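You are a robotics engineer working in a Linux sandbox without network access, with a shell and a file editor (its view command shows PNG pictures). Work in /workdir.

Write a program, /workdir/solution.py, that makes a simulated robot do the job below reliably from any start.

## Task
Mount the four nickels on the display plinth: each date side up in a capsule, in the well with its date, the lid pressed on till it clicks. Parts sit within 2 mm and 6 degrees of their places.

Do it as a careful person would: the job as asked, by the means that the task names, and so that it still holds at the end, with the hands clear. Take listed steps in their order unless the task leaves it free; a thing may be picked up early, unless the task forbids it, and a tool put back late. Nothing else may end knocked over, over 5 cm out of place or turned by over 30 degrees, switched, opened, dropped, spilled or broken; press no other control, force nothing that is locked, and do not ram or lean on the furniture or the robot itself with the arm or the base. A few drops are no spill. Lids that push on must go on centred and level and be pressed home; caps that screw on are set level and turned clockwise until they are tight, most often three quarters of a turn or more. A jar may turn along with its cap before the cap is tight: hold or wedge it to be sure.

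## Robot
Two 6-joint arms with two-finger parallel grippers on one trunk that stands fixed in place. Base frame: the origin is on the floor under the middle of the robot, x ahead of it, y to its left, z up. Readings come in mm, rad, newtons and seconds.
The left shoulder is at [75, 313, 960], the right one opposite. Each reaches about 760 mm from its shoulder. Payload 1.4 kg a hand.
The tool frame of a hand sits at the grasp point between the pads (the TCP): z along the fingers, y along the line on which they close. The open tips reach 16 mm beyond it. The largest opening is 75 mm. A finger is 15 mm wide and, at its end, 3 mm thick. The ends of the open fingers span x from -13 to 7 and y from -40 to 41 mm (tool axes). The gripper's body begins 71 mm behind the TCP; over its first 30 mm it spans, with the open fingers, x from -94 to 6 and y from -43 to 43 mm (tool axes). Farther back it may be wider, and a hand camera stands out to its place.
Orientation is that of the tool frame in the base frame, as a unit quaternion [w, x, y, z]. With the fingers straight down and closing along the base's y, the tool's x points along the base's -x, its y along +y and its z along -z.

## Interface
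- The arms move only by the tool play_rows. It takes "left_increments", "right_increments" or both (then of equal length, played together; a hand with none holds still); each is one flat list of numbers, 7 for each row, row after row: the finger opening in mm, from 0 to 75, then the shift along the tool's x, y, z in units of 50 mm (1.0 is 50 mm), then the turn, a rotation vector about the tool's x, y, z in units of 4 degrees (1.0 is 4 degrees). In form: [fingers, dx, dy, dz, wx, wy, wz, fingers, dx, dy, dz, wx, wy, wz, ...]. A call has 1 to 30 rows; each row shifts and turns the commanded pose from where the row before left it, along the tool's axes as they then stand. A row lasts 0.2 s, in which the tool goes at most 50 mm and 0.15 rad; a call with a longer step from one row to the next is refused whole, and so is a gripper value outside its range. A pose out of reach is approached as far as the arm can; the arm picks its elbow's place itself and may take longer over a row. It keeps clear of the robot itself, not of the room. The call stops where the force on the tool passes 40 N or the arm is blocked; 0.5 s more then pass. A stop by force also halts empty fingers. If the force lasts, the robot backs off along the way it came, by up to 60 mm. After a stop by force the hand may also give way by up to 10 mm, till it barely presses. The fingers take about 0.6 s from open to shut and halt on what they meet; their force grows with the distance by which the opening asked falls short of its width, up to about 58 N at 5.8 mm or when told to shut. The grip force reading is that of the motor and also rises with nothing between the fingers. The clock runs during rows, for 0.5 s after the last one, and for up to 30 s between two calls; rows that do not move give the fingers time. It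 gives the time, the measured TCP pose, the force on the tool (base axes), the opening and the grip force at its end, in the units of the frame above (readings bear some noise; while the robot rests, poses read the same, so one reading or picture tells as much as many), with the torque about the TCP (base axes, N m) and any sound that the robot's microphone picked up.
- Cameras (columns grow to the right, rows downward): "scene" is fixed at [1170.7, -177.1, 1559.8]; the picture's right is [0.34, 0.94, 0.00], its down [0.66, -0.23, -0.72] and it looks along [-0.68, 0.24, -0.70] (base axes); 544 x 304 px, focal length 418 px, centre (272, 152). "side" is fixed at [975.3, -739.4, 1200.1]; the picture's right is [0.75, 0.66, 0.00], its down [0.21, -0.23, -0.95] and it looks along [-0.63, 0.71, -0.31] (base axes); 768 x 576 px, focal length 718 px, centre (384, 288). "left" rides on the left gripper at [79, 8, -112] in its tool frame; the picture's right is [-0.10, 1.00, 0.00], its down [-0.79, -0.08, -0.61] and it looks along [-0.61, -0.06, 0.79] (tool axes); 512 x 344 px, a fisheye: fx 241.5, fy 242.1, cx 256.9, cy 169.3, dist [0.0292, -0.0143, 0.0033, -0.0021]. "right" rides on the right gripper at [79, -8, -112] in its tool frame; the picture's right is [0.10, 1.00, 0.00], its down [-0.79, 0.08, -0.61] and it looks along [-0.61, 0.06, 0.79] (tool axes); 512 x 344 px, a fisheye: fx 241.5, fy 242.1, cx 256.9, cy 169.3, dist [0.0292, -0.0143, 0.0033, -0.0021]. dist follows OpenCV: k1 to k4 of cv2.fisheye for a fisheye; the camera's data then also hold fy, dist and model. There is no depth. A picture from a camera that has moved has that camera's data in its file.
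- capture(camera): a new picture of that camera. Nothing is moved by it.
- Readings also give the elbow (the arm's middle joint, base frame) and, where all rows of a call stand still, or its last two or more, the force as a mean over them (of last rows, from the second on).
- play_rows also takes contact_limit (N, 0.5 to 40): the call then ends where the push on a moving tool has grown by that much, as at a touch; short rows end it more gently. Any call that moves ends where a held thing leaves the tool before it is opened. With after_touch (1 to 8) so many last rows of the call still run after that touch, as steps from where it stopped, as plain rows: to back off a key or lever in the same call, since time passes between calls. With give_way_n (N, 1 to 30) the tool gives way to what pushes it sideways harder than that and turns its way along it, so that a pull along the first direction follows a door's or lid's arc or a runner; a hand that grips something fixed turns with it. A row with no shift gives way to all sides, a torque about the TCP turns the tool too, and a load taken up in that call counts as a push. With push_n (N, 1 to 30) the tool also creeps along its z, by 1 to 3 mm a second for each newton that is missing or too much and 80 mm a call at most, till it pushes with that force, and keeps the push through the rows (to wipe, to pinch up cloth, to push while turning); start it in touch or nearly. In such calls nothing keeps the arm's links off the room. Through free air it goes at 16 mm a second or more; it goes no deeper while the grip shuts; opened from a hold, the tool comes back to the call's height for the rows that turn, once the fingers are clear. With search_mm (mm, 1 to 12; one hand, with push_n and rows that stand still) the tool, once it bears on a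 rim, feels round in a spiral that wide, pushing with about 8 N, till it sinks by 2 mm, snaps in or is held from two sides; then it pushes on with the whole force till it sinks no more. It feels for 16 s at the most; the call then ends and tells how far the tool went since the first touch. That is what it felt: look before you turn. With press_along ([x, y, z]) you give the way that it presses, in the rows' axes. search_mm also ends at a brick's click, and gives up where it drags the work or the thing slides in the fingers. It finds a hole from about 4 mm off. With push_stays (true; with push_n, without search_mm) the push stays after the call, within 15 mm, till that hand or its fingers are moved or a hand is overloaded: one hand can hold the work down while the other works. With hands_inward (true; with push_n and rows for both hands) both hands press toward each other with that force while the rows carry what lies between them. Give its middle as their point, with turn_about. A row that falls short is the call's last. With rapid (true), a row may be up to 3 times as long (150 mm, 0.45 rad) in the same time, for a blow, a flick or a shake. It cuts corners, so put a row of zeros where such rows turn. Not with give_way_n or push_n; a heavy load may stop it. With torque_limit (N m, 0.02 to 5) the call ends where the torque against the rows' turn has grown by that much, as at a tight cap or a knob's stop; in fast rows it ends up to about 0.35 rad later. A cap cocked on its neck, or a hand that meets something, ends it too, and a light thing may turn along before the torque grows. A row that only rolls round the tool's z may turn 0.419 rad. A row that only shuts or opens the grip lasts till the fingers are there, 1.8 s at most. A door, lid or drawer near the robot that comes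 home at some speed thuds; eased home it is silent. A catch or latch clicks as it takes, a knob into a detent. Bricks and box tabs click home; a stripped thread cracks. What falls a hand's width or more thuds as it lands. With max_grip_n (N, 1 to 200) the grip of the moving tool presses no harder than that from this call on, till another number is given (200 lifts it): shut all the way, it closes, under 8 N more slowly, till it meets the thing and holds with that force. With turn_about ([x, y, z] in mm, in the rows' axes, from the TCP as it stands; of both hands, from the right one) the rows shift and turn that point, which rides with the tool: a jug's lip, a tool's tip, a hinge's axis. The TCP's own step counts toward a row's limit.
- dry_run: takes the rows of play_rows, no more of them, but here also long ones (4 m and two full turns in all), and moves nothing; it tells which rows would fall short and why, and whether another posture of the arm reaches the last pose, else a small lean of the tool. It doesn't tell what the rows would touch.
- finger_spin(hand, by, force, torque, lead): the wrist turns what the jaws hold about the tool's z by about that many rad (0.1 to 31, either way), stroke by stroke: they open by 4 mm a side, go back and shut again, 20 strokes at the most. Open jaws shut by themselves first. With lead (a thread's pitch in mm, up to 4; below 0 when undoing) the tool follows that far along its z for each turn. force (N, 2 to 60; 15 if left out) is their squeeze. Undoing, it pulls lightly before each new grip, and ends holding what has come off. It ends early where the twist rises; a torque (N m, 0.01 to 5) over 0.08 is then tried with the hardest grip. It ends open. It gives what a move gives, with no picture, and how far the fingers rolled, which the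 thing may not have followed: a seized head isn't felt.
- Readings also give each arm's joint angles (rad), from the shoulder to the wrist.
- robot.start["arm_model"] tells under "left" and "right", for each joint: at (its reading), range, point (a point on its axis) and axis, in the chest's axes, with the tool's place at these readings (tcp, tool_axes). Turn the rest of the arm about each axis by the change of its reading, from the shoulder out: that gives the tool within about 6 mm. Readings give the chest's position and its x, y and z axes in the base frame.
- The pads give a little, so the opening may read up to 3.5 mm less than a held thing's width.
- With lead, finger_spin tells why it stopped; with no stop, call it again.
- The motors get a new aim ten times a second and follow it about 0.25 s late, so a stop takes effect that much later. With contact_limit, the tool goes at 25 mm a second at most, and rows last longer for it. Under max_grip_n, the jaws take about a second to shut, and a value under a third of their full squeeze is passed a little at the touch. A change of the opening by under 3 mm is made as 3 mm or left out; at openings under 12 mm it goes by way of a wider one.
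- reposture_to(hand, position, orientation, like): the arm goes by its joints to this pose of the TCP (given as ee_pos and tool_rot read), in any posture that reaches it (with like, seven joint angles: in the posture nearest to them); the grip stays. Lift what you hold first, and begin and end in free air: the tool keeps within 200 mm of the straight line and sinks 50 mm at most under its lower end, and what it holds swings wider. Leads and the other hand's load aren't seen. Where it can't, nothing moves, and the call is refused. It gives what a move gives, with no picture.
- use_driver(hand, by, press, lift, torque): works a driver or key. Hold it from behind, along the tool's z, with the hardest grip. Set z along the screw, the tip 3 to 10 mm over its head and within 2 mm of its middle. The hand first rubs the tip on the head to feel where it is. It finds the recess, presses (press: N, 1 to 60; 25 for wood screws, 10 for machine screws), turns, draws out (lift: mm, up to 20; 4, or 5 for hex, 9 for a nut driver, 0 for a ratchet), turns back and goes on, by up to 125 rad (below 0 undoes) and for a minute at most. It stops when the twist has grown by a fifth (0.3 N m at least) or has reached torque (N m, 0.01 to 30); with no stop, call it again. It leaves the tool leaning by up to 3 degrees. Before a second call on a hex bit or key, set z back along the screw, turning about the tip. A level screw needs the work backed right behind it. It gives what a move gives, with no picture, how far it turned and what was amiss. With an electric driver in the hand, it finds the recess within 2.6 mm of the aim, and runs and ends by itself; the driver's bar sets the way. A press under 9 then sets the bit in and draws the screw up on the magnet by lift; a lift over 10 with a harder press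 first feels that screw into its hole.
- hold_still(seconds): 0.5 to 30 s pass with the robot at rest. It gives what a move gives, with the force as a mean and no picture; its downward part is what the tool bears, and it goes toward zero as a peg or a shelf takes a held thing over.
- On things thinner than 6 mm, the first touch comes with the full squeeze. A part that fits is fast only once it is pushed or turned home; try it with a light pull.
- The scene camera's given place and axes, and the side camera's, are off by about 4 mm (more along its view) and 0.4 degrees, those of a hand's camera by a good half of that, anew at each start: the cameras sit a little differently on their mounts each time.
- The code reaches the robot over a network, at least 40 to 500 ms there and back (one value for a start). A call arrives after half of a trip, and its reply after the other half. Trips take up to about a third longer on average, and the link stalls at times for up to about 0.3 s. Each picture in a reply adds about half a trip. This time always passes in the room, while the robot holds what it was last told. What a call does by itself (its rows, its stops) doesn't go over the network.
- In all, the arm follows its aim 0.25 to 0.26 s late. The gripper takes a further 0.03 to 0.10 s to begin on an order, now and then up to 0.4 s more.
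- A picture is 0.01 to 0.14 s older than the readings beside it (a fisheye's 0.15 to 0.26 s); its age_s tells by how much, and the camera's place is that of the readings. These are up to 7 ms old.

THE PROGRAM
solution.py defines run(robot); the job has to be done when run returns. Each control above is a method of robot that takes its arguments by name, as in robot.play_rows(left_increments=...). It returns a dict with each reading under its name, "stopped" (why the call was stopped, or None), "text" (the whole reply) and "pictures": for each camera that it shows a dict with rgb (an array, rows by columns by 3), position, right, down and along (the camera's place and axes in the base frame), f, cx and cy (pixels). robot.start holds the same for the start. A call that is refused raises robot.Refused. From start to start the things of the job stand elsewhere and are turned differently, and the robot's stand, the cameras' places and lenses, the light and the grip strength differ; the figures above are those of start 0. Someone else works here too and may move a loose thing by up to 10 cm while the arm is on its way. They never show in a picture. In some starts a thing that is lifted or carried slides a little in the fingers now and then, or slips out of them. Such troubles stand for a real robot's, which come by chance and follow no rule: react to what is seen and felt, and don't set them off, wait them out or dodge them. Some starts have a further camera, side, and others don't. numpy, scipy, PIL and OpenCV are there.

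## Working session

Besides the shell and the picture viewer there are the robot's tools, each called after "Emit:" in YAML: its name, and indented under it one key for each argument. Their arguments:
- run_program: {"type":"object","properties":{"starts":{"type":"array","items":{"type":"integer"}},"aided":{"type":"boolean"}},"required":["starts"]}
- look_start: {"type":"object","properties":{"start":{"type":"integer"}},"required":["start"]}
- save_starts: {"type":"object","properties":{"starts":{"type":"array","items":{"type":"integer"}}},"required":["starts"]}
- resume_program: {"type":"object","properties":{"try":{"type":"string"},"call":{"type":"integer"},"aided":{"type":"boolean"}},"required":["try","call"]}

Start 0 reads:
time_s: 0.0
left_ee_pos: [240.3, 493.2, 983.2]
left_tool_rot: [-0.001, -0.001, 1.0, 0.006]
left_contact_force: [0.0, 0.6, 1.0]
left_wrist_torque: [0.0, 0.0, 0.0]
left_opening: 75.1
left_finger_force: 0.2
left_joint angles: [-0.705, 0.086, 0.0, 1.724, 1.326, 1.581, -0.703]
left_elbow: [92.0, 327.9, 1223.1]
right_ee_pos: [282.1, -431.9, 982.3]
right_tool_rot: [-0.003, 0.001, 1.0, -0.005]
right_contact_force: [-0.9, -0.2, -0.3]
right_wrist_torque: [-0.04, -0.01, 0.01]
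right_opening: 75.1
right_finger_force: 0.1
right_joint angles: [-0.454, 0.096, 0.0, 1.717, 1.328, 1.583, -0.454]
right_elbow: [101.1, -319.9, 1223.0]
chest position: [-0.0, 0.1, 960.0]
chest axes: [[1.0, 0.0, 0.0], [0.0, 1.0, 0.0], [0.0, 0.0, 1.0]]
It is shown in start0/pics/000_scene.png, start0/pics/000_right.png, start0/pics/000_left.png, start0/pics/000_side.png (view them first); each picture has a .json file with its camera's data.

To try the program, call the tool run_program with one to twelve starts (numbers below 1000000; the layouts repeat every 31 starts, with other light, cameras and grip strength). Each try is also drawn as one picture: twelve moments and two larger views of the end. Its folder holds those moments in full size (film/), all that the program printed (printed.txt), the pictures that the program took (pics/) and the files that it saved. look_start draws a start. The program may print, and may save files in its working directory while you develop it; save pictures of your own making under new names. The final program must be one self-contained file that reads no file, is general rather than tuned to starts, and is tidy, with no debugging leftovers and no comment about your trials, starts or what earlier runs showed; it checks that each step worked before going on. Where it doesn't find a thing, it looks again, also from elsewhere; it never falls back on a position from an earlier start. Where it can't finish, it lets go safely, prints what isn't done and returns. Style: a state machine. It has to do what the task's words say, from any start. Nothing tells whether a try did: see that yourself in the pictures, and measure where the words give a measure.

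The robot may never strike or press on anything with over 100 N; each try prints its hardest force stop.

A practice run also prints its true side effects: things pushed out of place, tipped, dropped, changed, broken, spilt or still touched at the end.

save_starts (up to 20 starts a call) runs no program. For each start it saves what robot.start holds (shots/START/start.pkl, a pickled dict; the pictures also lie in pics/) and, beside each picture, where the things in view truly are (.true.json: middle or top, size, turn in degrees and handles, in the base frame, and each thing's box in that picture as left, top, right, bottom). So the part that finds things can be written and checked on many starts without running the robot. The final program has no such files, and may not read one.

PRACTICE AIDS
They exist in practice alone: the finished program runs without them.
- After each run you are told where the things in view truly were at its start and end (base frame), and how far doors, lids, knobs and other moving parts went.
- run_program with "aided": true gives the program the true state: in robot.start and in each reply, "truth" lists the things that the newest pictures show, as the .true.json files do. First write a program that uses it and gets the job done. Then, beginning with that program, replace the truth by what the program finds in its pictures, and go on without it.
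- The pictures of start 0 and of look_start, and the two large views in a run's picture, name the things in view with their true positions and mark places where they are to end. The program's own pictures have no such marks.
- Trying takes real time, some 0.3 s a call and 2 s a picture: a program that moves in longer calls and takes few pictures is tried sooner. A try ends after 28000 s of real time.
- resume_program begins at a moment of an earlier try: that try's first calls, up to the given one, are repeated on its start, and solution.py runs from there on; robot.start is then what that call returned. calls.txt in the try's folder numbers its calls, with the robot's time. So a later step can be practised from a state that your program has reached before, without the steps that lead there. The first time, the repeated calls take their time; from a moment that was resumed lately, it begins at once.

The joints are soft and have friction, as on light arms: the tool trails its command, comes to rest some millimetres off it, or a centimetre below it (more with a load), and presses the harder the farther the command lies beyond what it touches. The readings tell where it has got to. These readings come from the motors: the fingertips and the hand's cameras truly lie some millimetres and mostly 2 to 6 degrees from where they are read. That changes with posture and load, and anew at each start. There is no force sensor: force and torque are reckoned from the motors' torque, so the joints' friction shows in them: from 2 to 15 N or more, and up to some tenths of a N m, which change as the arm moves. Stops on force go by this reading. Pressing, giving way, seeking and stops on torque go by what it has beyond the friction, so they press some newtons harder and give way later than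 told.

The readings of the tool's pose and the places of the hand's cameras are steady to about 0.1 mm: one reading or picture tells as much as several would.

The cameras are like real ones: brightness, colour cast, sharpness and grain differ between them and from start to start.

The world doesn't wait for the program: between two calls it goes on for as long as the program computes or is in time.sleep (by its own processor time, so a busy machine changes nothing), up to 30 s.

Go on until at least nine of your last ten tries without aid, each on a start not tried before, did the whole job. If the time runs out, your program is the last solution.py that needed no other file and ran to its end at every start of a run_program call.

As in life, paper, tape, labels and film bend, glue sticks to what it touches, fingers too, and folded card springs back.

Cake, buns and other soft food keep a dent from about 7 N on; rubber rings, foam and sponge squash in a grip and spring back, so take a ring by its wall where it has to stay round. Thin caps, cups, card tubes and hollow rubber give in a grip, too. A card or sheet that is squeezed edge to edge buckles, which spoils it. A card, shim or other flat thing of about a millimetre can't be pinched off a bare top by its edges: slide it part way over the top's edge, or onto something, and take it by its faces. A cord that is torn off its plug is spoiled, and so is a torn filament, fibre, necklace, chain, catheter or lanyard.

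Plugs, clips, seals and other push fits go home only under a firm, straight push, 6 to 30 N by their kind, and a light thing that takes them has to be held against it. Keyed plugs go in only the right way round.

```bash
cd /workdir && ls -laR . | head -50 && for f in start0/pics/*.json; do echo $f; cat $f; echo; done; nproc; free -g; python3 -c "import cv2, numpy, scipy; print(cv2.__version__, numpy.__version__, scipy.__version__)"; pip list 2>/dev/null
```

```text
.:
total 16
drwxr-xr-x  4 agent agent 4096 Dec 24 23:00 .
drwxr-xr-x 22 root  root  4096 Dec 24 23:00 ..
drwxr-xr-x  2 agent agent 4096 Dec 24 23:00 pics
drwxr-xr-x  3 agent agent 4096 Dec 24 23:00 start0

./pics:
total 8
drwxr-xr-x 2 agent agent 4096 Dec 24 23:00 .
drwxr-xr-x 4 agent agent 4096 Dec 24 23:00 ..

./start0:
total 12
drwxr-xr-x 3 agent agent 4096 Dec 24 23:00 .
drwxr-xr-x 4 agent agent 4096 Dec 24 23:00 ..
drwxr-xr-x 2 agent agent 4096 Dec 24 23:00 pics

./start0/pics:
total 1348
drwxr-xr-x 2 agent agent   4096 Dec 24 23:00 .
drwxr-xr-x 3 agent agent   4096 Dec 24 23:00 ..
-rw-r--r-- 1 agent agent    273 Jan  1  1970 000_left.json
-rw-r--r-- 1 agent agent 238876 Jan  1  1970 000_left.png
-rw-r--r-- 1 agent agent    271 Jan  1  1970 000_right.json
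-rw-r--r-- 1 agent agent 248887 Jan  1  1970 000_right.png
-rw-r--r-- 1 agent agent    196 Jan  1  1970 000_scene.json
-rw-r--r-- 1 agent agent 242056 Jan  1  1970 000_scene.png
-rw-r--r-- 1 agent agent    195 Jan  1  1970 000_side.json
-rw-r--r-- 1 agent agent 615887 Jan  1  1970 000_side.png
start0/pics/000_left.json
{"position": [161.4, 499.3, 1095.6], "right": [0.0958, 0.9954, 0.011], "down": [0.7883, -0.0826, 0.6098], "along": [0.6078, -0.0498, -0.7925], "f": 241.5, "cx": 256.9, "cy": 169.3, "fy": 242.1, "dist": [0.0292, -0.0143, 0.0033, -0.0021], "model": "fisheye", "age_s": 0.206}
start0/pics/000_right.json
{"position": [203.3, -438.8, 1095.3], "right": [-0.097, 0.9952, -0.01], "down": [0.7902, 0.0831, 0.6072], "along": [0.6051, 0.051, -0.7945], "f": 241.5, "cx": 256.9, "cy": 169.3, "fy": 242.1, "dist": [0.0292, -0.0143, 0.0033, -0.0021], "model": "fisheye", "age_s": 0.214}
start0/pics/000_scene.json
{"position": [1170.7, -177.1, 1559.8], "right": [0.3374, 0.9413, 0.0], "down": [0.6551, -0.2348, -0.7181], "along": [-0.676, 0.2423, -0.6959], "f": 417.6, "cx": 272.0, "cy": 152.0, "age_s": 0.041}
start0/pics/000_side.json
{"position": [975.3, -739.4, 1200.1], "right": [0.7483, 0.6634, 0.0], "down": [0.2051, -0.2313, -0.951], "along": [-0.6309, 0.7116, -0.3092], "f": 718.5, "cx": 384.0, "cy": 288.0, "age_s": 0.045}
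2
               total        used        free      shared  buff/cache   available
Mem:               3           0           3           0           0           3
Swap:              0           0           0
4.12.0 2.3.5 1.16.1
```

View /workdir/start0/pics/000_scene.png

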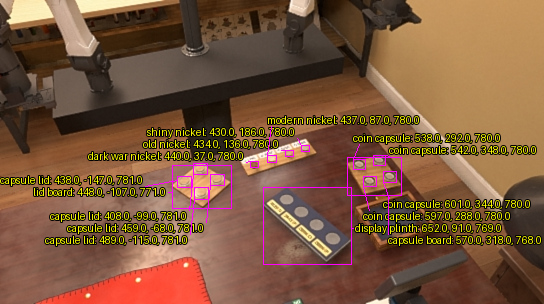

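View /workdir/start0/pics/000_right.png

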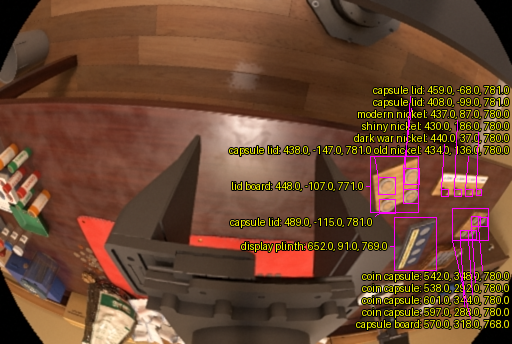

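View /workdir/start0/pics/000_left.png

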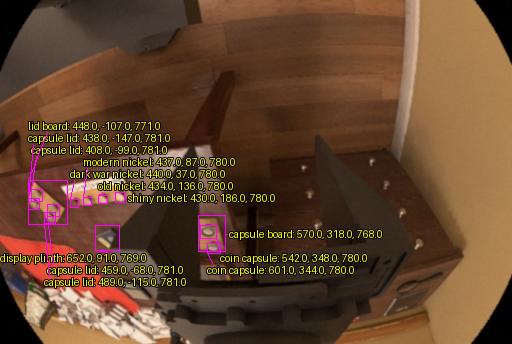

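View /workdir/start0/pics/000_side.png

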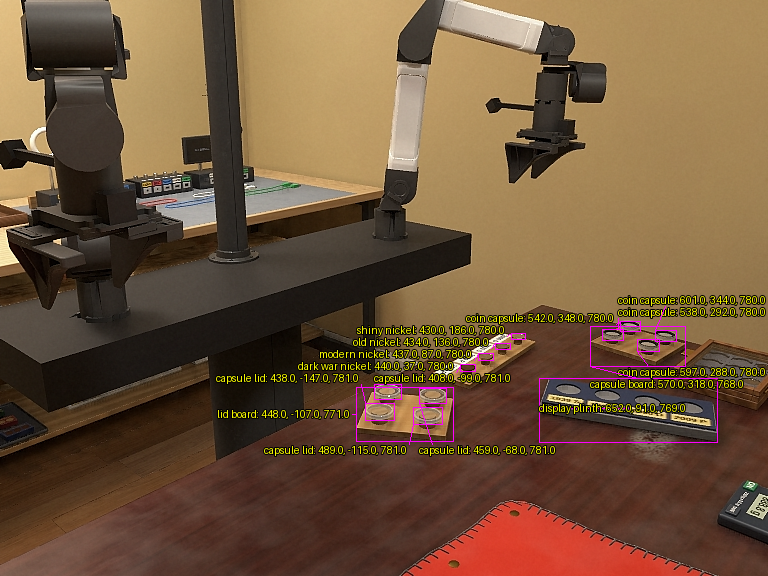

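Emit:
save_starts:
  starts: [0,1,2,3,4,5,6,7,8,9,10,11,12,13,14,15,16,17,18,19]

```text
shots/0: start.pkl, pics/000_scene.true.json, pics/000_right.true.json, pics/000_left.true.json, pics/000_side.true.json
shots/1: start.pkl, pics/000_scene.true.json, pics/000_right.true.json, pics/000_left.true.json, pics/000_side.true.json
shots/2: start.pkl, pics/000_scene.true.json, pics/000_right.true.json, pics/000_left.true.json, pics/000_side.true.json
shots/3: start.pkl, pics/000_scene.true.json, pics/000_right.true.json, pics/000_left.true.json, pics/000_side.true.json
shots/4: start.pkl, pics/000_scene.true.json, pics/000_right.true.json, pics/000_left.true.json, pics/000_side.true.json
shots/5: start.pkl, pics/000_scene.true.json, pics/000_right.true.json, pics/000_left.true.json, pics/000_side.true.json
shots/6: start.pkl, pics/000_scene.true.json, pics/000_right.true.json, pics/000_left.true.json, pics/000_side.true.json
shots/7: start.pkl, pics/000_scene.true.json, pics/000_right.true.json, pics/000_left.true.json, pics/000_side.true.json
shots/8: start.pkl, pics/000_scene.true.json, pics/000_right.true.json, pics/000_left.true.json, pics/000_side.true.json
shots/9: start.pkl, pics/000_scene.true.json, pics/000_right.true.json, pics/000_left.true.json, pics/000_side.true.json
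shots/10: start.pkl, pics/000_scene.true.json, pics/000_right.true.json, pics/000_left.true.json, pics/000_side.true.json
shots/11: start.pkl, pics/000_scene.true.json, pics/000_right.true.json, pics/000_left.true.json, pics/000_side.true.json
shots/12: start.pkl, pics/000_scene.true.json, pics/000_right.true.json, pics/000_left.true.json, pics/000_side.true.json
shots/13: start.pkl, pics/000_scene.true.json, pics/000_right.true.json, pics/000_left.true.json, pics/000_side.true.json
shots/14: start.pkl, pics/000_scene.true.json, pics/000_right.true.json, pics/000_left.true.json, pics/000_side.true.json
shots/15: start.pkl, pics/000_scene.true.json, pics/000_right.true.json, pics/000_left.true.json, pics/000_side.true.json
shots/16: start.pkl, pics/000_scene.true.json, pics/000_right.true.json, pics/000_left.true.json, pics/000_side.true.json
shots/17: start.pkl, pics/000_scene.true.json, pics/000_right.true.json, pics/000_left.true.json, pics/000_side.true.json
shots/18: start.pkl, pics/000_scene.true.json, pics/000_right.true.json, pics/000_left.true.json, pics/000_side.true.json
shots/19: start.pkl, pics/000_scene.true.json, pics/000_right.true.json, pics/000_left.true.json, pics/000_side.true.json
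```

Emit:
save_starts:
  starts: [20,21,22,23,24,25,26,27,28,29,30,31,32,33,34,35,36,37,38,39]

```text
shots/20: start.pkl, pics/000_scene.true.json, pics/000_right.true.json, pics/000_left.true.json, pics/000_side.true.json
shots/21: start.pkl, pics/000_scene.true.json, pics/000_right.true.json, pics/000_left.true.json, pics/000_side.true.json
shots/22: start.pkl, pics/000_scene.true.json, pics/000_right.true.json, pics/000_left.true.json, pics/000_side.true.json
shots/23: start.pkl, pics/000_scene.true.json, pics/000_right.true.json, pics/000_left.true.json, pics/000_side.true.json
shots/24: start.pkl, pics/000_scene.true.json, pics/000_right.true.json, pics/000_left.true.json, pics/000_side.true.json
shots/25: start.pkl, pics/000_scene.true.json, pics/000_right.true.json, pics/000_left.true.json, pics/000_side.true.json
shots/26: start.pkl, pics/000_scene.true.json, pics/000_right.true.json, pics/000_left.true.json, pics/000_side.true.json
shots/27: start.pkl, pics/000_scene.true.json, pics/000_right.true.json, pics/000_left.true.json, pics/000_side.true.json
shots/28: start.pkl, pics/000_scene.true.json, pics/000_right.true.json, pics/000_left.true.json, pics/000_side.true.json
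shots/29: start.pkl, pics/000_scene.true.json, pics/000_right.true.json, pics/000_left.true.json, pics/000_side.true.json
shots/30: start.pkl, pics/000_scene.true.json, pics/000_right.true.json, pics/000_left.true.json, pics/000_side.true.json
shots/31: start.pkl, pics/000_scene.true.json, pics/000_right.true.json, pics/000_left.true.json, pics/000_side.true.json
shots/32: start.pkl, pics/000_scene.true.json, pics/000_right.true.json, pics/000_left.true.json, pics/000_side.true.json
shots/33: start.pkl, pics/000_scene.true.json, pics/000_right.true.json, pics/000_left.true.json, pics/000_side.true.json
shots/34: start.pkl, pics/000_scene.true.json, pics/000_right.true.json, pics/000_left.true.json, pics/000_side.true.json
shots/35: start.pkl, pics/000_scene.true.json, pics/000_right.true.json, pics/000_left.true.json, pics/000_side.true.json
shots/36: start.pkl, pics/000_scene.true.json, pics/000_right.true.json, pics/000_left.true.json, pics/000_side.true.json
shots/37: start.pkl, pics/000_scene.true.json, pics/000_right.true.json, pics/000_left.true.json, pics/000_side.true.json
shots/38: start.pkl, pics/000_scene.true.json, pics/000_right.true.json, pics/000_left.true.json, pics/000_side.true.json
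shots/39: start.pkl, pics/000_scene.true.json, pics/000_right.true.json, pics/000_left.true.json, pics/000_side.true.json
```

```bash
cd /workdir && ls -R shots/0 && cat shots/0/pics/000_scene.true.json && python3 -c "
import pickle
d=pickle.load(open('shots/0/start.pkl','rb'))
for k,v in d.items():
    if k=='pictures':
        for c,p in v.items(): print(c,{a:(b.shape if hasattr(b,'shape') and a=='rgb' else b) for a,b in p.items()})
    else: print(k,repr(v))
"
```

```text
shots/0:
pics
start.pkl

shots/0/pics:
000_left.json
000_left.png
000_left.true.json
000_right.json
000_right.png
000_right.true.json
000_scene.json
000_scene.png
000_scene.true.json
000_side.json
000_side.png
000_side.true.json
{"time_s": 0.0, "things": [{"name": "display plinth", "centre": [652.0, 91.0, 769.0], "size": [210.0, 80.0, 18.0], "yaw": 22.0, "tilt": 0, "foot_top_z": [760.0, 778.0], "box": [263, 187, 351, 264]}, {"name": "coin capsule", "centre": [542.0, 348.0, 780.0], "size": [31.0, 31.0, 6.0], "yaw": -94.0, "tilt": 0, "foot_top_z": [777.0, 783.0], "box": [373, 155, 385, 165]}, {"name": "old nickel", "centre": [434.0, 136.0, 780.0], "size": [21.0, 21.0, 2.0], "yaw": -116.0, "tilt": 0, "foot_top_z": [779.0, 781.0], "box": [285, 150, 293, 156]}, {"name": "coin capsule", "centre": [538.0, 292.0, 780.0], "size": [31.0, 31.0, 6.0], "yaw": -94.0, "tilt": 0, "foot_top_z": [777.0, 783.0], "box": [353, 159, 365, 169]}, {"name": "dark war nickel", "centre": [440.0, 37.0, 780.0], "size": [21.0, 21.0, 2.0], "yaw": -91.0, "tilt": 0, "foot_top_z": [779.0, 781.0], "box": [250, 161, 258, 167]}, {"name": "coin capsule", "centre": [601.0, 344.0, 780.0], "size": [31.0, 31.0, 6.0], "yaw": -94.0, "tilt": 0, "foot_top_z": [777.0, 783.0], "box": [383, 171, 396, 182]}, {"name": "shiny nickel", "centre": [430.0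, 186.0, 780.0], "size": [21.0, 21.0, 2.0], "yaw": -66.0, "tilt": 0, "foot_top_z": [779.0, 781.0], "box": [301, 145, 309, 151]}, {"name": "coin capsule", "centre": [597.0, 288.0, 780.0], "size": [31.0, 31.0, 6.0], "yaw": -94.0, "tilt": 0, "foot_top_z": [777.0, 783.0], "box": [363, 176, 376, 186]}, {"name": "modern nickel", "centre": [437.0, 87.0, 780.0], "size": [21.0, 21.0, 2.0], "yaw": -41.0, "tilt": 0, "foot_top_z": [779.0, 781.0], "box": [267, 155, 276, 162]}, {"name": "capsule lid", "centre": [408.0, -99.0, 781.0], "size": [35.0, 35.0, 4.0], "yaw": -58.0, "tilt": 0, "foot_top_z": [779.0, 783.0], "box": [193, 163, 207, 174]}, {"name": "capsule lid", "centre": [438.0, -147.0, 781.0], "size": [35.0, 35.0, 4.0], "yaw": -58.0, "tilt": 0, "foot_top_z": [779.0, 783.0], "box": [177, 176, 191, 187]}, {"name": "capsule lid", "centre": [459.0, -68.0, 781.0], "size": [35.0, 35.0, 4.0], "yaw": -58.0, "tilt": 0, "foot_top_z": [779.0, 783.0], "box": [210, 174, 224, 185]}, {"name": "capsule lid", "centre": [489.0, -115.0, 781.0], "size": [35.0, 35.0, 4.0], "yaw": -58.0, "tilt": 0, "foot_top_z": [779.0, 783.0], "box": [194, 187, 208, 199]}, {"name": "lid board", "centre": [448.0, -107.0, 771.0], "size": [100.0, 110.0, 22.0], "yaw": -58.0, "tilt": 0, "foot_top_z": [760.0, 782.0], "box": [172, 165, 231, 208]}, {"name": "capsule board", "centre": [570.0, 318.0, 768.0], "size": [100.0, 110.0, 17.0], "yaw": -94.0, "tilt": 0, "foot_top_z": [760.0, 777.0], "box": [347, 157, 401, 195]}]}stopped None
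text 'time_s: 0.0\nleft_ee_pos: [240.3, 493.2, 983.2]\nleft_tool_rot: [-0.001, -0.001, 1.0, 0.006]\nleft_contact_force: [0.0, 0.6, 1.0]\nleft_wrist_torque: [0.0, 0.0, 0.0]\nleft_opening: 75.1\nleft_finger_force: 0.2\nleft_joint angles: [-0.705, 0.086, 0.0, 1.724, 1.326, 1.581, -0.703]\nleft_elbow: [92.0, 327.9, 1223.1]\nright_ee_pos: [282.1, -431.9, 982.3]\nright_tool_rot: [-0.003, 0.001, 1.0, -0.005]\nright_contact_force: [-0.9, -0.2, -0.3]\nright_wrist_torque: [-0.04, -0.01, 0.01]\nright_opening: 75.1\nright_finger_force: 0.1\nright_joint angles: [-0.454, 0.096, 0.0, 1.717, 1.328, 1.583, -0.454]\nright_elbow: [101.1, -319.9, 1223.0]\nchest position: [-0.0, 0.1, 960.0]\nchest axes: [[1.0, 0.0, 0.0], [0.0, 1.0, 0.0], [0.0, 0.0, 1.0]]'
time_s 0.0
left_ee_pos [240.3, 493.2, 983.2]
left_tool_rot [-0.001, -0.001, 1.0, 0.006]
left_contact_force [0.0, 0.6, 1.0]
left_wrist_torque [0.0, 0.0, 0.0]
left_opening 75.1
left_finger_force 0.2
left_joint angles [-0.705, 0.086, 0.0, 1.724, 1.326, 1.581, -0.703]
left_elbow [92.0, 327.9, 1223.1]
right_ee_pos [282.1, -431.9, 982.3]
right_tool_rot [-0.003, 0.001, 1.0, -0.005]
right_contact_force [-0.9, -0.2, -0.3]
right_wrist_torque [-0.04, -0.01, 0.01]
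right_opening 75.1
right_finger_force 0.1
right_joint angles [-0.454, 0.096, 0.0, 1.717, 1.328, 1.583, -0.454]
right_elbow [101.1, -319.9, 1223.0]
chest position [-0.0, 0.1, 960.0]
chest axes [[1.0, 0.0, 0.0], [0.0, 1.0, 0.0], [0.0, 0.0, 1.0]]
scene {'position': array([1170.7, -177.1, 1559.8]), 'right': array([0.3374, 0.9413, 0.    ]), 'down': array([ 0.6551, -0.2348, -0.7181]), 'along': array([-0.676 ,  0.2423, -0.6959]), 'f': 417.6, 'cx': 272.0, 'cy': 152.0, 'age_s': 0.041, 'rgb': (304, 544, 3)}
right {'position': array([ 203.3, -438.8, 1095.3]), 'right': array([-0.097 ,  0.9952, -0.01  ]), 'down': array([0.7902, 0.0831, 0.6072]), 'along': array([ 0.6051,  0.051 , -0.7945]), 'f': 241.5, 'cx': 256.9, 'cy': 169.3, 'fy': 242.1, 'dist': array([ 0.0292, -0.0143,  0.0033, -0.0021]), 'model': 'fisheye', 'age_s': 0.214, 'rgb': (344, 512, 3)}
left {'position': array([ 161.4,  499.3, 1095.6]), 'right': array([0.0958, 0.9954, 0.011 ]), 'down': array([ 0.7883, -0.0826,  0.6098]), 'along': array([ 0.6078, -0.0498, -0.7925]), 'f': 241.5, 'cx': 256.9, 'cy': 169.3, 'fy': 242.1, 'dist': array([ 0.0292, -0.0143,  0.0033, -0.0021]), 'model': 'fisheye', 'age_s': 0.206, 'rgb': (344, 512, 3)}
side {'position': array([ 975.3, -739.4, 1200.1]), 'right': array([0.7483, 0.6634, 0.    ]), 'down': array([ 0.2051, -0.2313, -0.951 ]), 'along': array([-0.6309,  0.7116, -0.3092]), 'f': 718.5, 'cx': 384.0, 'cy': 288.0, 'age_s': 0.045, 'rgb': (576, 768, 3)}
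arm_model {'left': {'at': [-0.70494, 0.08535, 0.0, 1.72421, 1.32628, 1.58127, -0.70407], 'range': [[-2.58309, 3.01942], [-1.53589, 2.05949], [0.0, 0.0], [0.03491, 3.05433], [-1.53589, 1.53589], [0.03491, 3.10669], [-2.05949, 2.05949]], 'point': [[60.0, 300.0, -40.9], [75.2, 312.9, 0.0], [75.2, 312.9, 0.0], [92.4, 327.5, 263.0], [284.5, 491.0, 263.4], [314.9, 516.9, 189.6], [284.7, 491.7, 154.1]], 'axis': [[0.0, 0.0, -1.0], [-0.648, 0.7616, 0.0], [0.0, 0.0, 0.0], [-0.648, 0.7616, 0.0], [-0.648, 0.7616, 0.0], [0.7616, 0.648, 0.0057], [0.0024, -0.0116, 0.9999]], 'slides': [False, False, False, False, False, False, False], 'tcp': [240.4, 493.2, 23.2], 'tool_axes': [[-1.0, -0.001, 0.0024], [-0.001, 0.9999, 0.0116], [-0.0024, 0.0116, -0.9999]]}, 'right': {'at': [-0.45448, 0.09512, 0.0, 1.71828, 1.32907, 1.58249, -0.45309], 'range': [[-2.58309, 3.01942], [-1.53589, 2.05949], [0.0, 0.0], [0.03491, 3.05433], [-1.53589, 1.53589], [0.03491, 3.10669], [-2.05949, 2.05949]], 'point': [[60.0, -300.0, -40.9], [78.0, -308.8, 0.0], [78.0, -308.8, 0.0], [100.5, -319.8, 262.8], [327.2, -430.5, 262.2], [362.6, -447.9, 188.1], [326.9, -430.9, 152.9]], 'axis': [[0.0, 0.0, 1.0], [0.439, 0.8985, 0.0], [0.0, 0.0, 0.0], [0.439, 0.8985, 0.0], [0.439, 0.8985, 0.0], [-0.8985, 0.439, 0.0009], [-0.006, -0.0101, -0.9999]], 'slides': [False, False, False, False, False, False, False], 'tcp': [282.1, -432.1, 22.1], 'tool_axes': [[-1.0, 0.0014, 0.006], [0.0014, 0.9999, -0.0101], [-0.006, -0.0101, -0.9999]]}}
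```

```bash
cd /workdir && python3 -c "
import json,glob,pickle
for s in range(40):
    T={}
    for f in glob.glob(f'shots/{s}/pics/*.true.json'):
        for t in json.load(open(f))['things']:
            T[(t['name'],tuple(t['centre']))]=t
    d=pickle.load(open(f'shots/{s}/start.pkl','rb'))
    print(s, list(d['pictures']), d['chest position'], d['left_ee_pos'], d['right_ee_pos'], d['pictures']['scene']['position'], d['pictures']['scene']['f'],d['pictures']['scene']['rgb'].shape)
    for k,t in sorted(T.items()):
        if t['name'] in('coin capsule','capsule lid'): continue
        print('    ',t['name'],t['centre'],t['size'],t['yaw'],t['tilt'])
"
```

```text
0 ['scene', 'right', 'left', 'side'] [-0.0, 0.1, 960.0] [240.3, 493.2, 983.2] [282.1, -431.9, 982.3] [1170.7 -177.1 1559.8] 417.6 (304, 544, 3)
     capsule board [570.0, 318.0, 768.0] [100.0, 110.0, 17.0] -94.0 0
     dark war nickel [440.0, 37.0, 780.0] [21.0, 21.0, 2.0] -91.0 0
     display plinth [652.0, 91.0, 769.0] [210.0, 80.0, 18.0] 22.0 0
     lid board [448.0, -107.0, 771.0] [100.0, 110.0, 22.0] -58.0 0
     modern nickel [437.0, 87.0, 780.0] [21.0, 21.0, 2.0] -41.0 0
     old nickel [434.0, 136.0, 780.0] [21.0, 21.0, 2.0] -116.0 0
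     shiny nickel [430.0, 186.0, 780.0] [21.0, 21.0, 2.0] -66.0 0
1 ['scene', 'right', 'left', 'side'] [0.1, -0.1, 960.1] [255.7, 93.8, 1021.6] [283.7, -175.4, 1000.2] [ 833.3  -54.5 1504.3] 386.3 (304, 544, 3)
     capsule board [371.0, 194.0, 768.0] [100.0, 110.0, 17.0] -107.0 0
     dark war nickel [362.0, -76.0, 780.0] [21.0, 21.0, 2.0] -79.0 0
     display plinth [489.0, -5.0, 769.0] [210.0, 80.0, 18.0] -90.0 0
     find board [330.0, -7.0, 769.0] [200.0, 62.0, 19.0] -74.0 0
     lid board [383.0, -204.0, 771.0] [100.0, 110.0, 22.0] -101.0 0
     modern nickel [348.0, -28.0, 780.0] [21.0, 21.0, 2.0] -29.0 0
     old nickel [334.0, 20.0, 780.0] [21.0, 21.0, 2.0] -104.0 0
     shiny nickel [321.0, 68.0, 780.0] [21.0, 21.0, 2.0] -54.0 0
2 ['scene', 'right', 'left', 'side'] [0.0, 0.3, 960.1] [257.0, 92.2, 1025.4] [336.1, -205.5, 984.8] [ 861.6  513.9 1371.3] 417.6 (304, 544, 3)
     capsule board [460.0, 130.0, 768.0] [100.0, 110.0, 17.0] -81.0 0
     dark war nickel [472.0, -128.0, 780.0] [21.0, 21.0, 2.0] -92.0 0
     display plinth [673.0, -46.0, 769.0] [210.0, 80.0, 18.0] -13.0 0
     find board [456.0, -54.0, 769.0] [200.0, 62.0, 19.0] -87.0 0
     lid board [542.0, -251.0, 771.0] [100.0, 110.0, 22.0] -106.0 0
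     modern nickel [469.0, -78.0, 780.0] [21.0, 21.0, 2.0] -42.0 0
     old nickel [466.0, -28.0, 780.0] [21.0, 21.0, 2.0] -117.0 0
     shiny nickel [464.0, 22.0, 780.0] [21.0, 21.0, 2.0] -67.0 0
3 ['scene', 'right', 'left', 'side'] [-0.0, 0.0, 960.0] [286.7, 429.3, 981.6] [235.5, -494.8, 983.6] [ 911.1 -709.2 1439.1] 414.2 (304, 544, 3)
     capsule board [445.0, 148.0, 768.0] [100.0, 110.0, 17.0] -103.0 0
     dark war nickel [433.0, -123.0, 780.0] [21.0, 21.0, 2.0] -100.0 0
     display plinth [622.0, -63.0, 769.0] [210.0, 80.0, 18.0] 152.0 0
     lid board [559.0, -269.0, 771.0] [100.0, 110.0, 22.0] -81.0 0
     modern nickel [438.0, -74.0, 780.0] [21.0, 21.0, 2.0] -50.0 0
     old nickel [443.0, -24.0, 780.0] [21.0, 21.0, 2.0] -125.0 0
     shiny nickel [447.0, 26.0, 780.0] [21.0, 21.0, 2.0] -75.0 0
4 ['scene', 'right', 'left', 'side'] [0.1, -0.0, 960.1] [290.3, 422.8, 983.2] [231.2, -496.5, 1024.2] [ 782.7  543.  1614.5] 417.6 (304, 544, 3)
     capsule board [534.0, 142.0, 768.0] [100.0, 110.0, 17.0] -86.0 0
     dark war nickel [390.0, -107.0, 780.0] [21.0, 21.0, 2.0] -97.0 0
     display plinth [600.0, -74.0, 769.0] [210.0, 80.0, 18.0] 160.0 0
     lid board [503.0, -288.0, 771.0] [100.0, 110.0, 22.0] -80.0 0
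     modern nickel [392.0, -57.0, 780.0] [21.0, 21.0, 2.0] -47.0 0
     old nickel [393.0, -7.0, 780.0] [21.0, 21.0, 2.0] -122.0 0
     shiny nickel [395.0, 43.0, 780.0] [21.0, 21.0, 2.0] -72.0 0
5 ['scene', 'right', 'left', 'side'] [-0.0, -0.0, 960.1] [296.5, 259.7, 1013.5] [270.1, -35.1, 984.7] [ 607.9 -573.2 1896.3] 417.6 (304, 544, 3)
     capsule board [495.0, 349.0, 768.0] [100.0, 110.0, 17.0] -56.0 0
     dark war nickel [473.0, 91.0, 780.0] [21.0, 21.0, 2.0] -68.0 0
     display plinth [634.0, 153.0, 769.0] [210.0, 80.0, 18.0] 24.0 0
     find board [428.0, 153.0, 769.0] [200.0, 62.0, 19.0] -63.0 0
     lid board [409.0, -57.0, 771.0] [100.0, 110.0, 22.0] -75.0 0
     modern nickel [450.0, 136.0, 780.0] [21.0, 21.0, 2.0] -18.0 0
     old nickel [427.0, 180.0, 780.0] [21.0, 21.0, 2.0] -93.0 0
     shiny nickel [405.0, 225.0, 780.0] [21.0, 21.0, 2.0] -43.0 0
6 ['scene', 'right', 'left', 'side'] [-0.1, 0.0, 960.0] [284.9, 427.8, 981.8] [289.1, -165.6, 1029.5] [ 808.9  437.2 1624.3] 408.1 (304, 544, 3)
     capsule board [536.0, 156.0, 768.0] [100.0, 110.0, 17.0] -75.0 0
     dark war nickel [430.0, -118.0, 780.0] [21.0, 21.0, 2.0] -100.0 0
     display plinth [618.0, -74.0, 769.0] [210.0, 80.0, 18.0] 137.0 0
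     find board [425.0, -42.0, 769.0] [200.0, 62.0, 19.0] -95.0 0
     lid board [442.0, -250.0, 771.0] [100.0, 110.0, 22.0] -90.0 0
     modern nickel [434.0, -68.0, 780.0] [21.0, 21.0, 2.0] -50.0 0
     old nickel [439.0, -18.0, 780.0] [21.0, 21.0, 2.0] -125.0 0
     shiny nickel [443.0, 32.0, 780.0] [21.0, 21.0, 2.0] -75.0 0
7 ['scene', 'right', 'left', 'side'] [-0.0, -0.1, 960.0] [291.5, 158.4, 984.6] [281.3, -432.2, 982.6] [ 984.6  445.3 1463.9] 401.3 (304, 544, 3)
     capsule board [532.0, 330.0, 768.0] [100.0, 110.0, 17.0] -86.0 0
     dark war nickel [396.0, 32.0, 780.0] [21.0, 21.0, 2.0] -97.0 0
     display plinth [572.0, 112.0, 769.0] [210.0, 80.0, 18.0] 157.0 0
     find board [386.0, 108.0, 769.0] [200.0, 62.0, 19.0] -92.0 0
     lid board [529.0, -137.0, 771.0] [100.0, 110.0, 22.0] -120.0 0
     modern nickel [397.0, 82.0, 780.0] [21.0, 21.0, 2.0] -47.0 0
     old nickel [399.0, 132.0, 780.0] [21.0, 21.0, 2.0] -122.0 0
     shiny nickel [401.0, 182.0, 780.0] [21.0, 21.0, 2.0] -72.0 0
8 ['scene', 'right', 'left', 'side'] [-0.2, 0.0, 959.9] [264.3, 455.3, 981.4] [258.0, -466.9, 983.9] [ 920.2  314.6 1707.4] 417.6 (304, 544, 3)
     capsule board [479.0, 208.0, 768.0] [100.0, 110.0, 17.0] -107.0 0
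     dark war nickel [462.0, -75.0, 780.0] [21.0, 21.0, 2.0] -95.0 0
     display plinth [614.0, 29.0, 769.0] [210.0, 80.0, 18.0] 9.0 0
     lid board [524.0, -198.0, 771.0] [100.0, 110.0, 22.0] -122.0 0
     modern nickel [462.0, -25.0, 780.0] [21.0, 21.0, 2.0] -45.0 0
     old nickel [462.0, 25.0, 780.0] [21.0, 21.0, 2.0] -120.0 0
     shiny nickel [462.0, 75.0, 780.0] [21.0, 21.0, 2.0] -70.0 0
9 ['scene', 'right', 'left', 'side'] [0.1, -0.1, 959.9] [308.2, 130.0, 1009.9] [311.3, -117.7, 985.2] [ 733.7  419.7 1593.5] 412.7 (304, 544, 3)
     capsule board [371.0, 247.0, 768.0] [100.0, 110.0, 17.0] -59.0 0
     dark war nickel [462.0, -12.0, 780.0] [21.0, 21.0, 2.0] -73.0 0
     display plinth [586.0, -58.0, 769.0] [210.0, 80.0, 18.0] -100.0 0
     find board [422.0, 53.0, 769.0] [200.0, 62.0, 19.0] -68.0 0
     lid board [401.0, -163.0, 771.0] [100.0, 110.0, 22.0] -71.0 0
     modern nickel [443.0, 34.0, 780.0] [21.0, 21.0, 2.0] -23.0 0
     old nickel [424.0, 80.0, 780.0] [21.0, 21.0, 2.0] -98.0 0
     shiny nickel [406.0, 127.0, 780.0] [21.0, 21.0, 2.0] -48.0 0
10 ['scene', 'right', 'left', 'side'] [0.0, -0.2, 960.1] [305.5, 138.3, 1013.3] [276.7, -441.4, 981.9] [1013.   199.8 1431.4] 417.6 (304, 544, 3)
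     capsule board [473.0, 236.0, 768.0] [100.0, 110.0, 17.0] -104.0 0
     dark war nickel [327.0, -21.0, 780.0] [21.0, 21.0, 2.0] -102.0 0
     display plinth [511.0, 64.0, 769.0] [210.0, 80.0, 18.0] 169.0 0
     find board [325.0, 55.0, 769.0] [200.0, 62.0, 19.0] -97.0 0
     lid board [454.0, -102.0, 771.0] [100.0, 110.0, 22.0] -81.0 0
     modern nickel [334.0, 29.0, 780.0] [21.0, 21.0, 2.0] -52.0 0
     old nickel [340.0, 78.0, 780.0] [21.0, 21.0, 2.0] -127.0 0
     shiny nickel [346.0, 128.0, 780.0] [21.0, 21.0, 2.0] -77.0 0
11 ['scene', 'right', 'left', 'side'] [-0.0, 0.1, 959.8] [294.3, 156.4, 985.0] [246.2, -115.8, 1032.3] [ 627.7 -373.  1574.4] 381.9 (304, 544, 3)
     capsule board [579.0, 245.0, 768.0] [100.0, 110.0, 17.0] -60.0 0
     dark war nickel [486.0, -19.0, 780.0] [21.0, 21.0, 2.0] -95.0 0
     display plinth [639.0, 34.0, 769.0] [210.0, 80.0, 18.0] -86.0 0
     find board [474.0, 56.0, 769.0] [200.0, 62.0, 19.0] -90.0 0
     lid board [528.0, -161.0, 771.0] [100.0, 110.0, 22.0] -83.0 0
     modern nickel [486.0, 31.0, 780.0] [21.0, 21.0, 2.0] -45.0 0
     old nickel [486.0, 81.0, 780.0] [21.0, 21.0, 2.0] -120.0 0
     shiny nickel [486.0, 131.0, 780.0] [21.0, 21.0, 2.0] -70.0 0
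12 ['scene', 'right', 'left', 'side'] [-0.1, -0.3, 960.1] [258.4, 464.8, 1017.4] [266.7, -456.9, 1009.2] [1096.8 -406.5 1540. ] 379.9 (304, 544, 3)
     dark war nickel [436.0, -18.0, 780.0] [21.0, 21.0, 2.0] -108.0 0
     display plinth [662.0, 15.0, 769.0] [210.0, 80.0, 18.0] 162.0 0
     lid board [454.0, -147.0, 771.0] [100.0, 110.0, 22.0] -61.0 0
     modern nickel [448.0, 31.0, 780.0] [21.0, 21.0, 2.0] -58.0 0
     old nickel [459.0, 80.0, 780.0] [21.0, 21.0, 2.0] -133.0 0
     shiny nickel [471.0, 128.0, 780.0] [21.0, 21.0, 2.0] -83.0 0
13 ['scene', 'right', 'left', 'side'] [0.1, 0.1, 960.2] [293.2, 159.2, 985.0] [314.0, -110.2, 984.7] [ 967.  -283.6 1487.3] 339.7 (304, 544, 3)
     capsule board [454.0, 263.0, 768.0] [100.0, 110.0, 17.0] -96.0 0
     dark war nickel [472.0, -10.0, 780.0] [21.0, 21.0, 2.0] -93.0 0
     display plinth [625.0, 26.0, 769.0] [210.0, 80.0, 18.0] 24.0 0
     find board [458.0, 65.0, 769.0] [200.0, 62.0, 19.0] -88.0 0
     lid board [455.0, -161.0, 771.0] [100.0, 110.0, 22.0] -50.0 0
     modern nickel [471.0, 40.0, 780.0] [21.0, 21.0, 2.0] -43.0 0
     old nickel [469.0, 90.0, 780.0] [21.0, 21.0, 2.0] -118.0 0
     shiny nickel [468.0, 140.0, 780.0] [21.0, 21.0, 2.0] -68.0 0
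14 ['scene', 'right', 'left', 'side'] [-0.0, -0.1, 959.8] [255.0, 475.7, 1014.0] [300.1, -143.2, 1005.6] [1116.5   11.6 1436.7] 381.1 (304, 544, 3)
     dark war nickel [442.0, 58.0, 780.0] [21.0, 21.0, 2.0] -86.0 0
     display plinth [612.0, 26.0, 769.0] [210.0, 80.0, 18.0] -177.0 0
     find board [419.0, 130.0, 769.0] [200.0, 62.0, 19.0] -81.0 0
     lid board [534.0, -135.0, 771.0] [100.0, 110.0, 22.0] -117.0 0
     modern nickel [434.0, 107.0, 780.0] [21.0, 21.0, 2.0] -36.0 0
     old nickel [427.0, 156.0, 780.0] [21.0, 21.0, 2.0] -111.0 0
     shiny nickel [419.0, 206.0, 780.0] [21.0, 21.0, 2.0] -61.0 0
15 ['scene', 'right', 'left', 'side'] [-0.1, -0.1, 960.0] [306.3, 251.2, 1016.6] [264.5, -71.9, 984.8] [ 782.4 -282.7 1546.3] 403.5 (304, 544, 3)
     capsule board [496.0, 323.0, 768.0] [100.0, 110.0, 17.0] -95.0 0
     dark war nickel [452.0, 71.0, 780.0] [21.0, 21.0, 2.0] -86.0 0
     display plinth [660.0, 158.0, 769.0] [210.0, 80.0, 18.0] -29.0 0
     find board [428.0, 143.0, 769.0] [200.0, 62.0, 19.0] -81.0 0
     lid board [504.0, -42.0, 771.0] [100.0, 110.0, 22.0] -101.0 0
     modern nickel [444.0, 120.0, 780.0] [21.0, 21.0, 2.0] -36.0 0
     old nickel [436.0, 169.0, 780.0] [21.0, 21.0, 2.0] -111.0 0
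     shiny nickel [428.0, 219.0, 780.0] [21.0, 21.0, 2.0] -61.0 0
16 ['scene', 'right', 'left', 'side'] [-0.1, 0.2, 960.0] [339.7, 203.6, 979.8] [285.7, -429.0, 976.6] [ 819.   457.7 1458.6] 417.6 (304, 544, 3)
     capsule board [356.0, 314.0, 768.0] [100.0, 110.0, 17.0] -91.0 0Traceback (most recent call last):
  File "<string>", line 12, in <module>
    print('    ',t['name'],t['centre'],t['size'],t['yaw'],t['tilt'])
                                       ~^^^^^^^^
KeyError: 'size'
```

```bash
cd /workdir && mkdir -p w && python3 -c "
import cv2,numpy as np
ims=[cv2.imread(f'shots/{s}/pics/000_scene.png') for s in range(12)]
ims=[cv2.resize(i,(544,304)) for i in ims]
cv2.imwrite('w/m.png',np.vstack([np.hstack(ims[i*3:i*3+3]) for i in range(4)]))
a=cv2.imread('shots/0/pics/000_side.png')[290:460,340:768]
cv2.imwrite('w/a.png',cv2.resize(a,None,fx=4,fy=4,interpolation=cv2.INTER_CUBIC))
"
```

```text
(no output)
```

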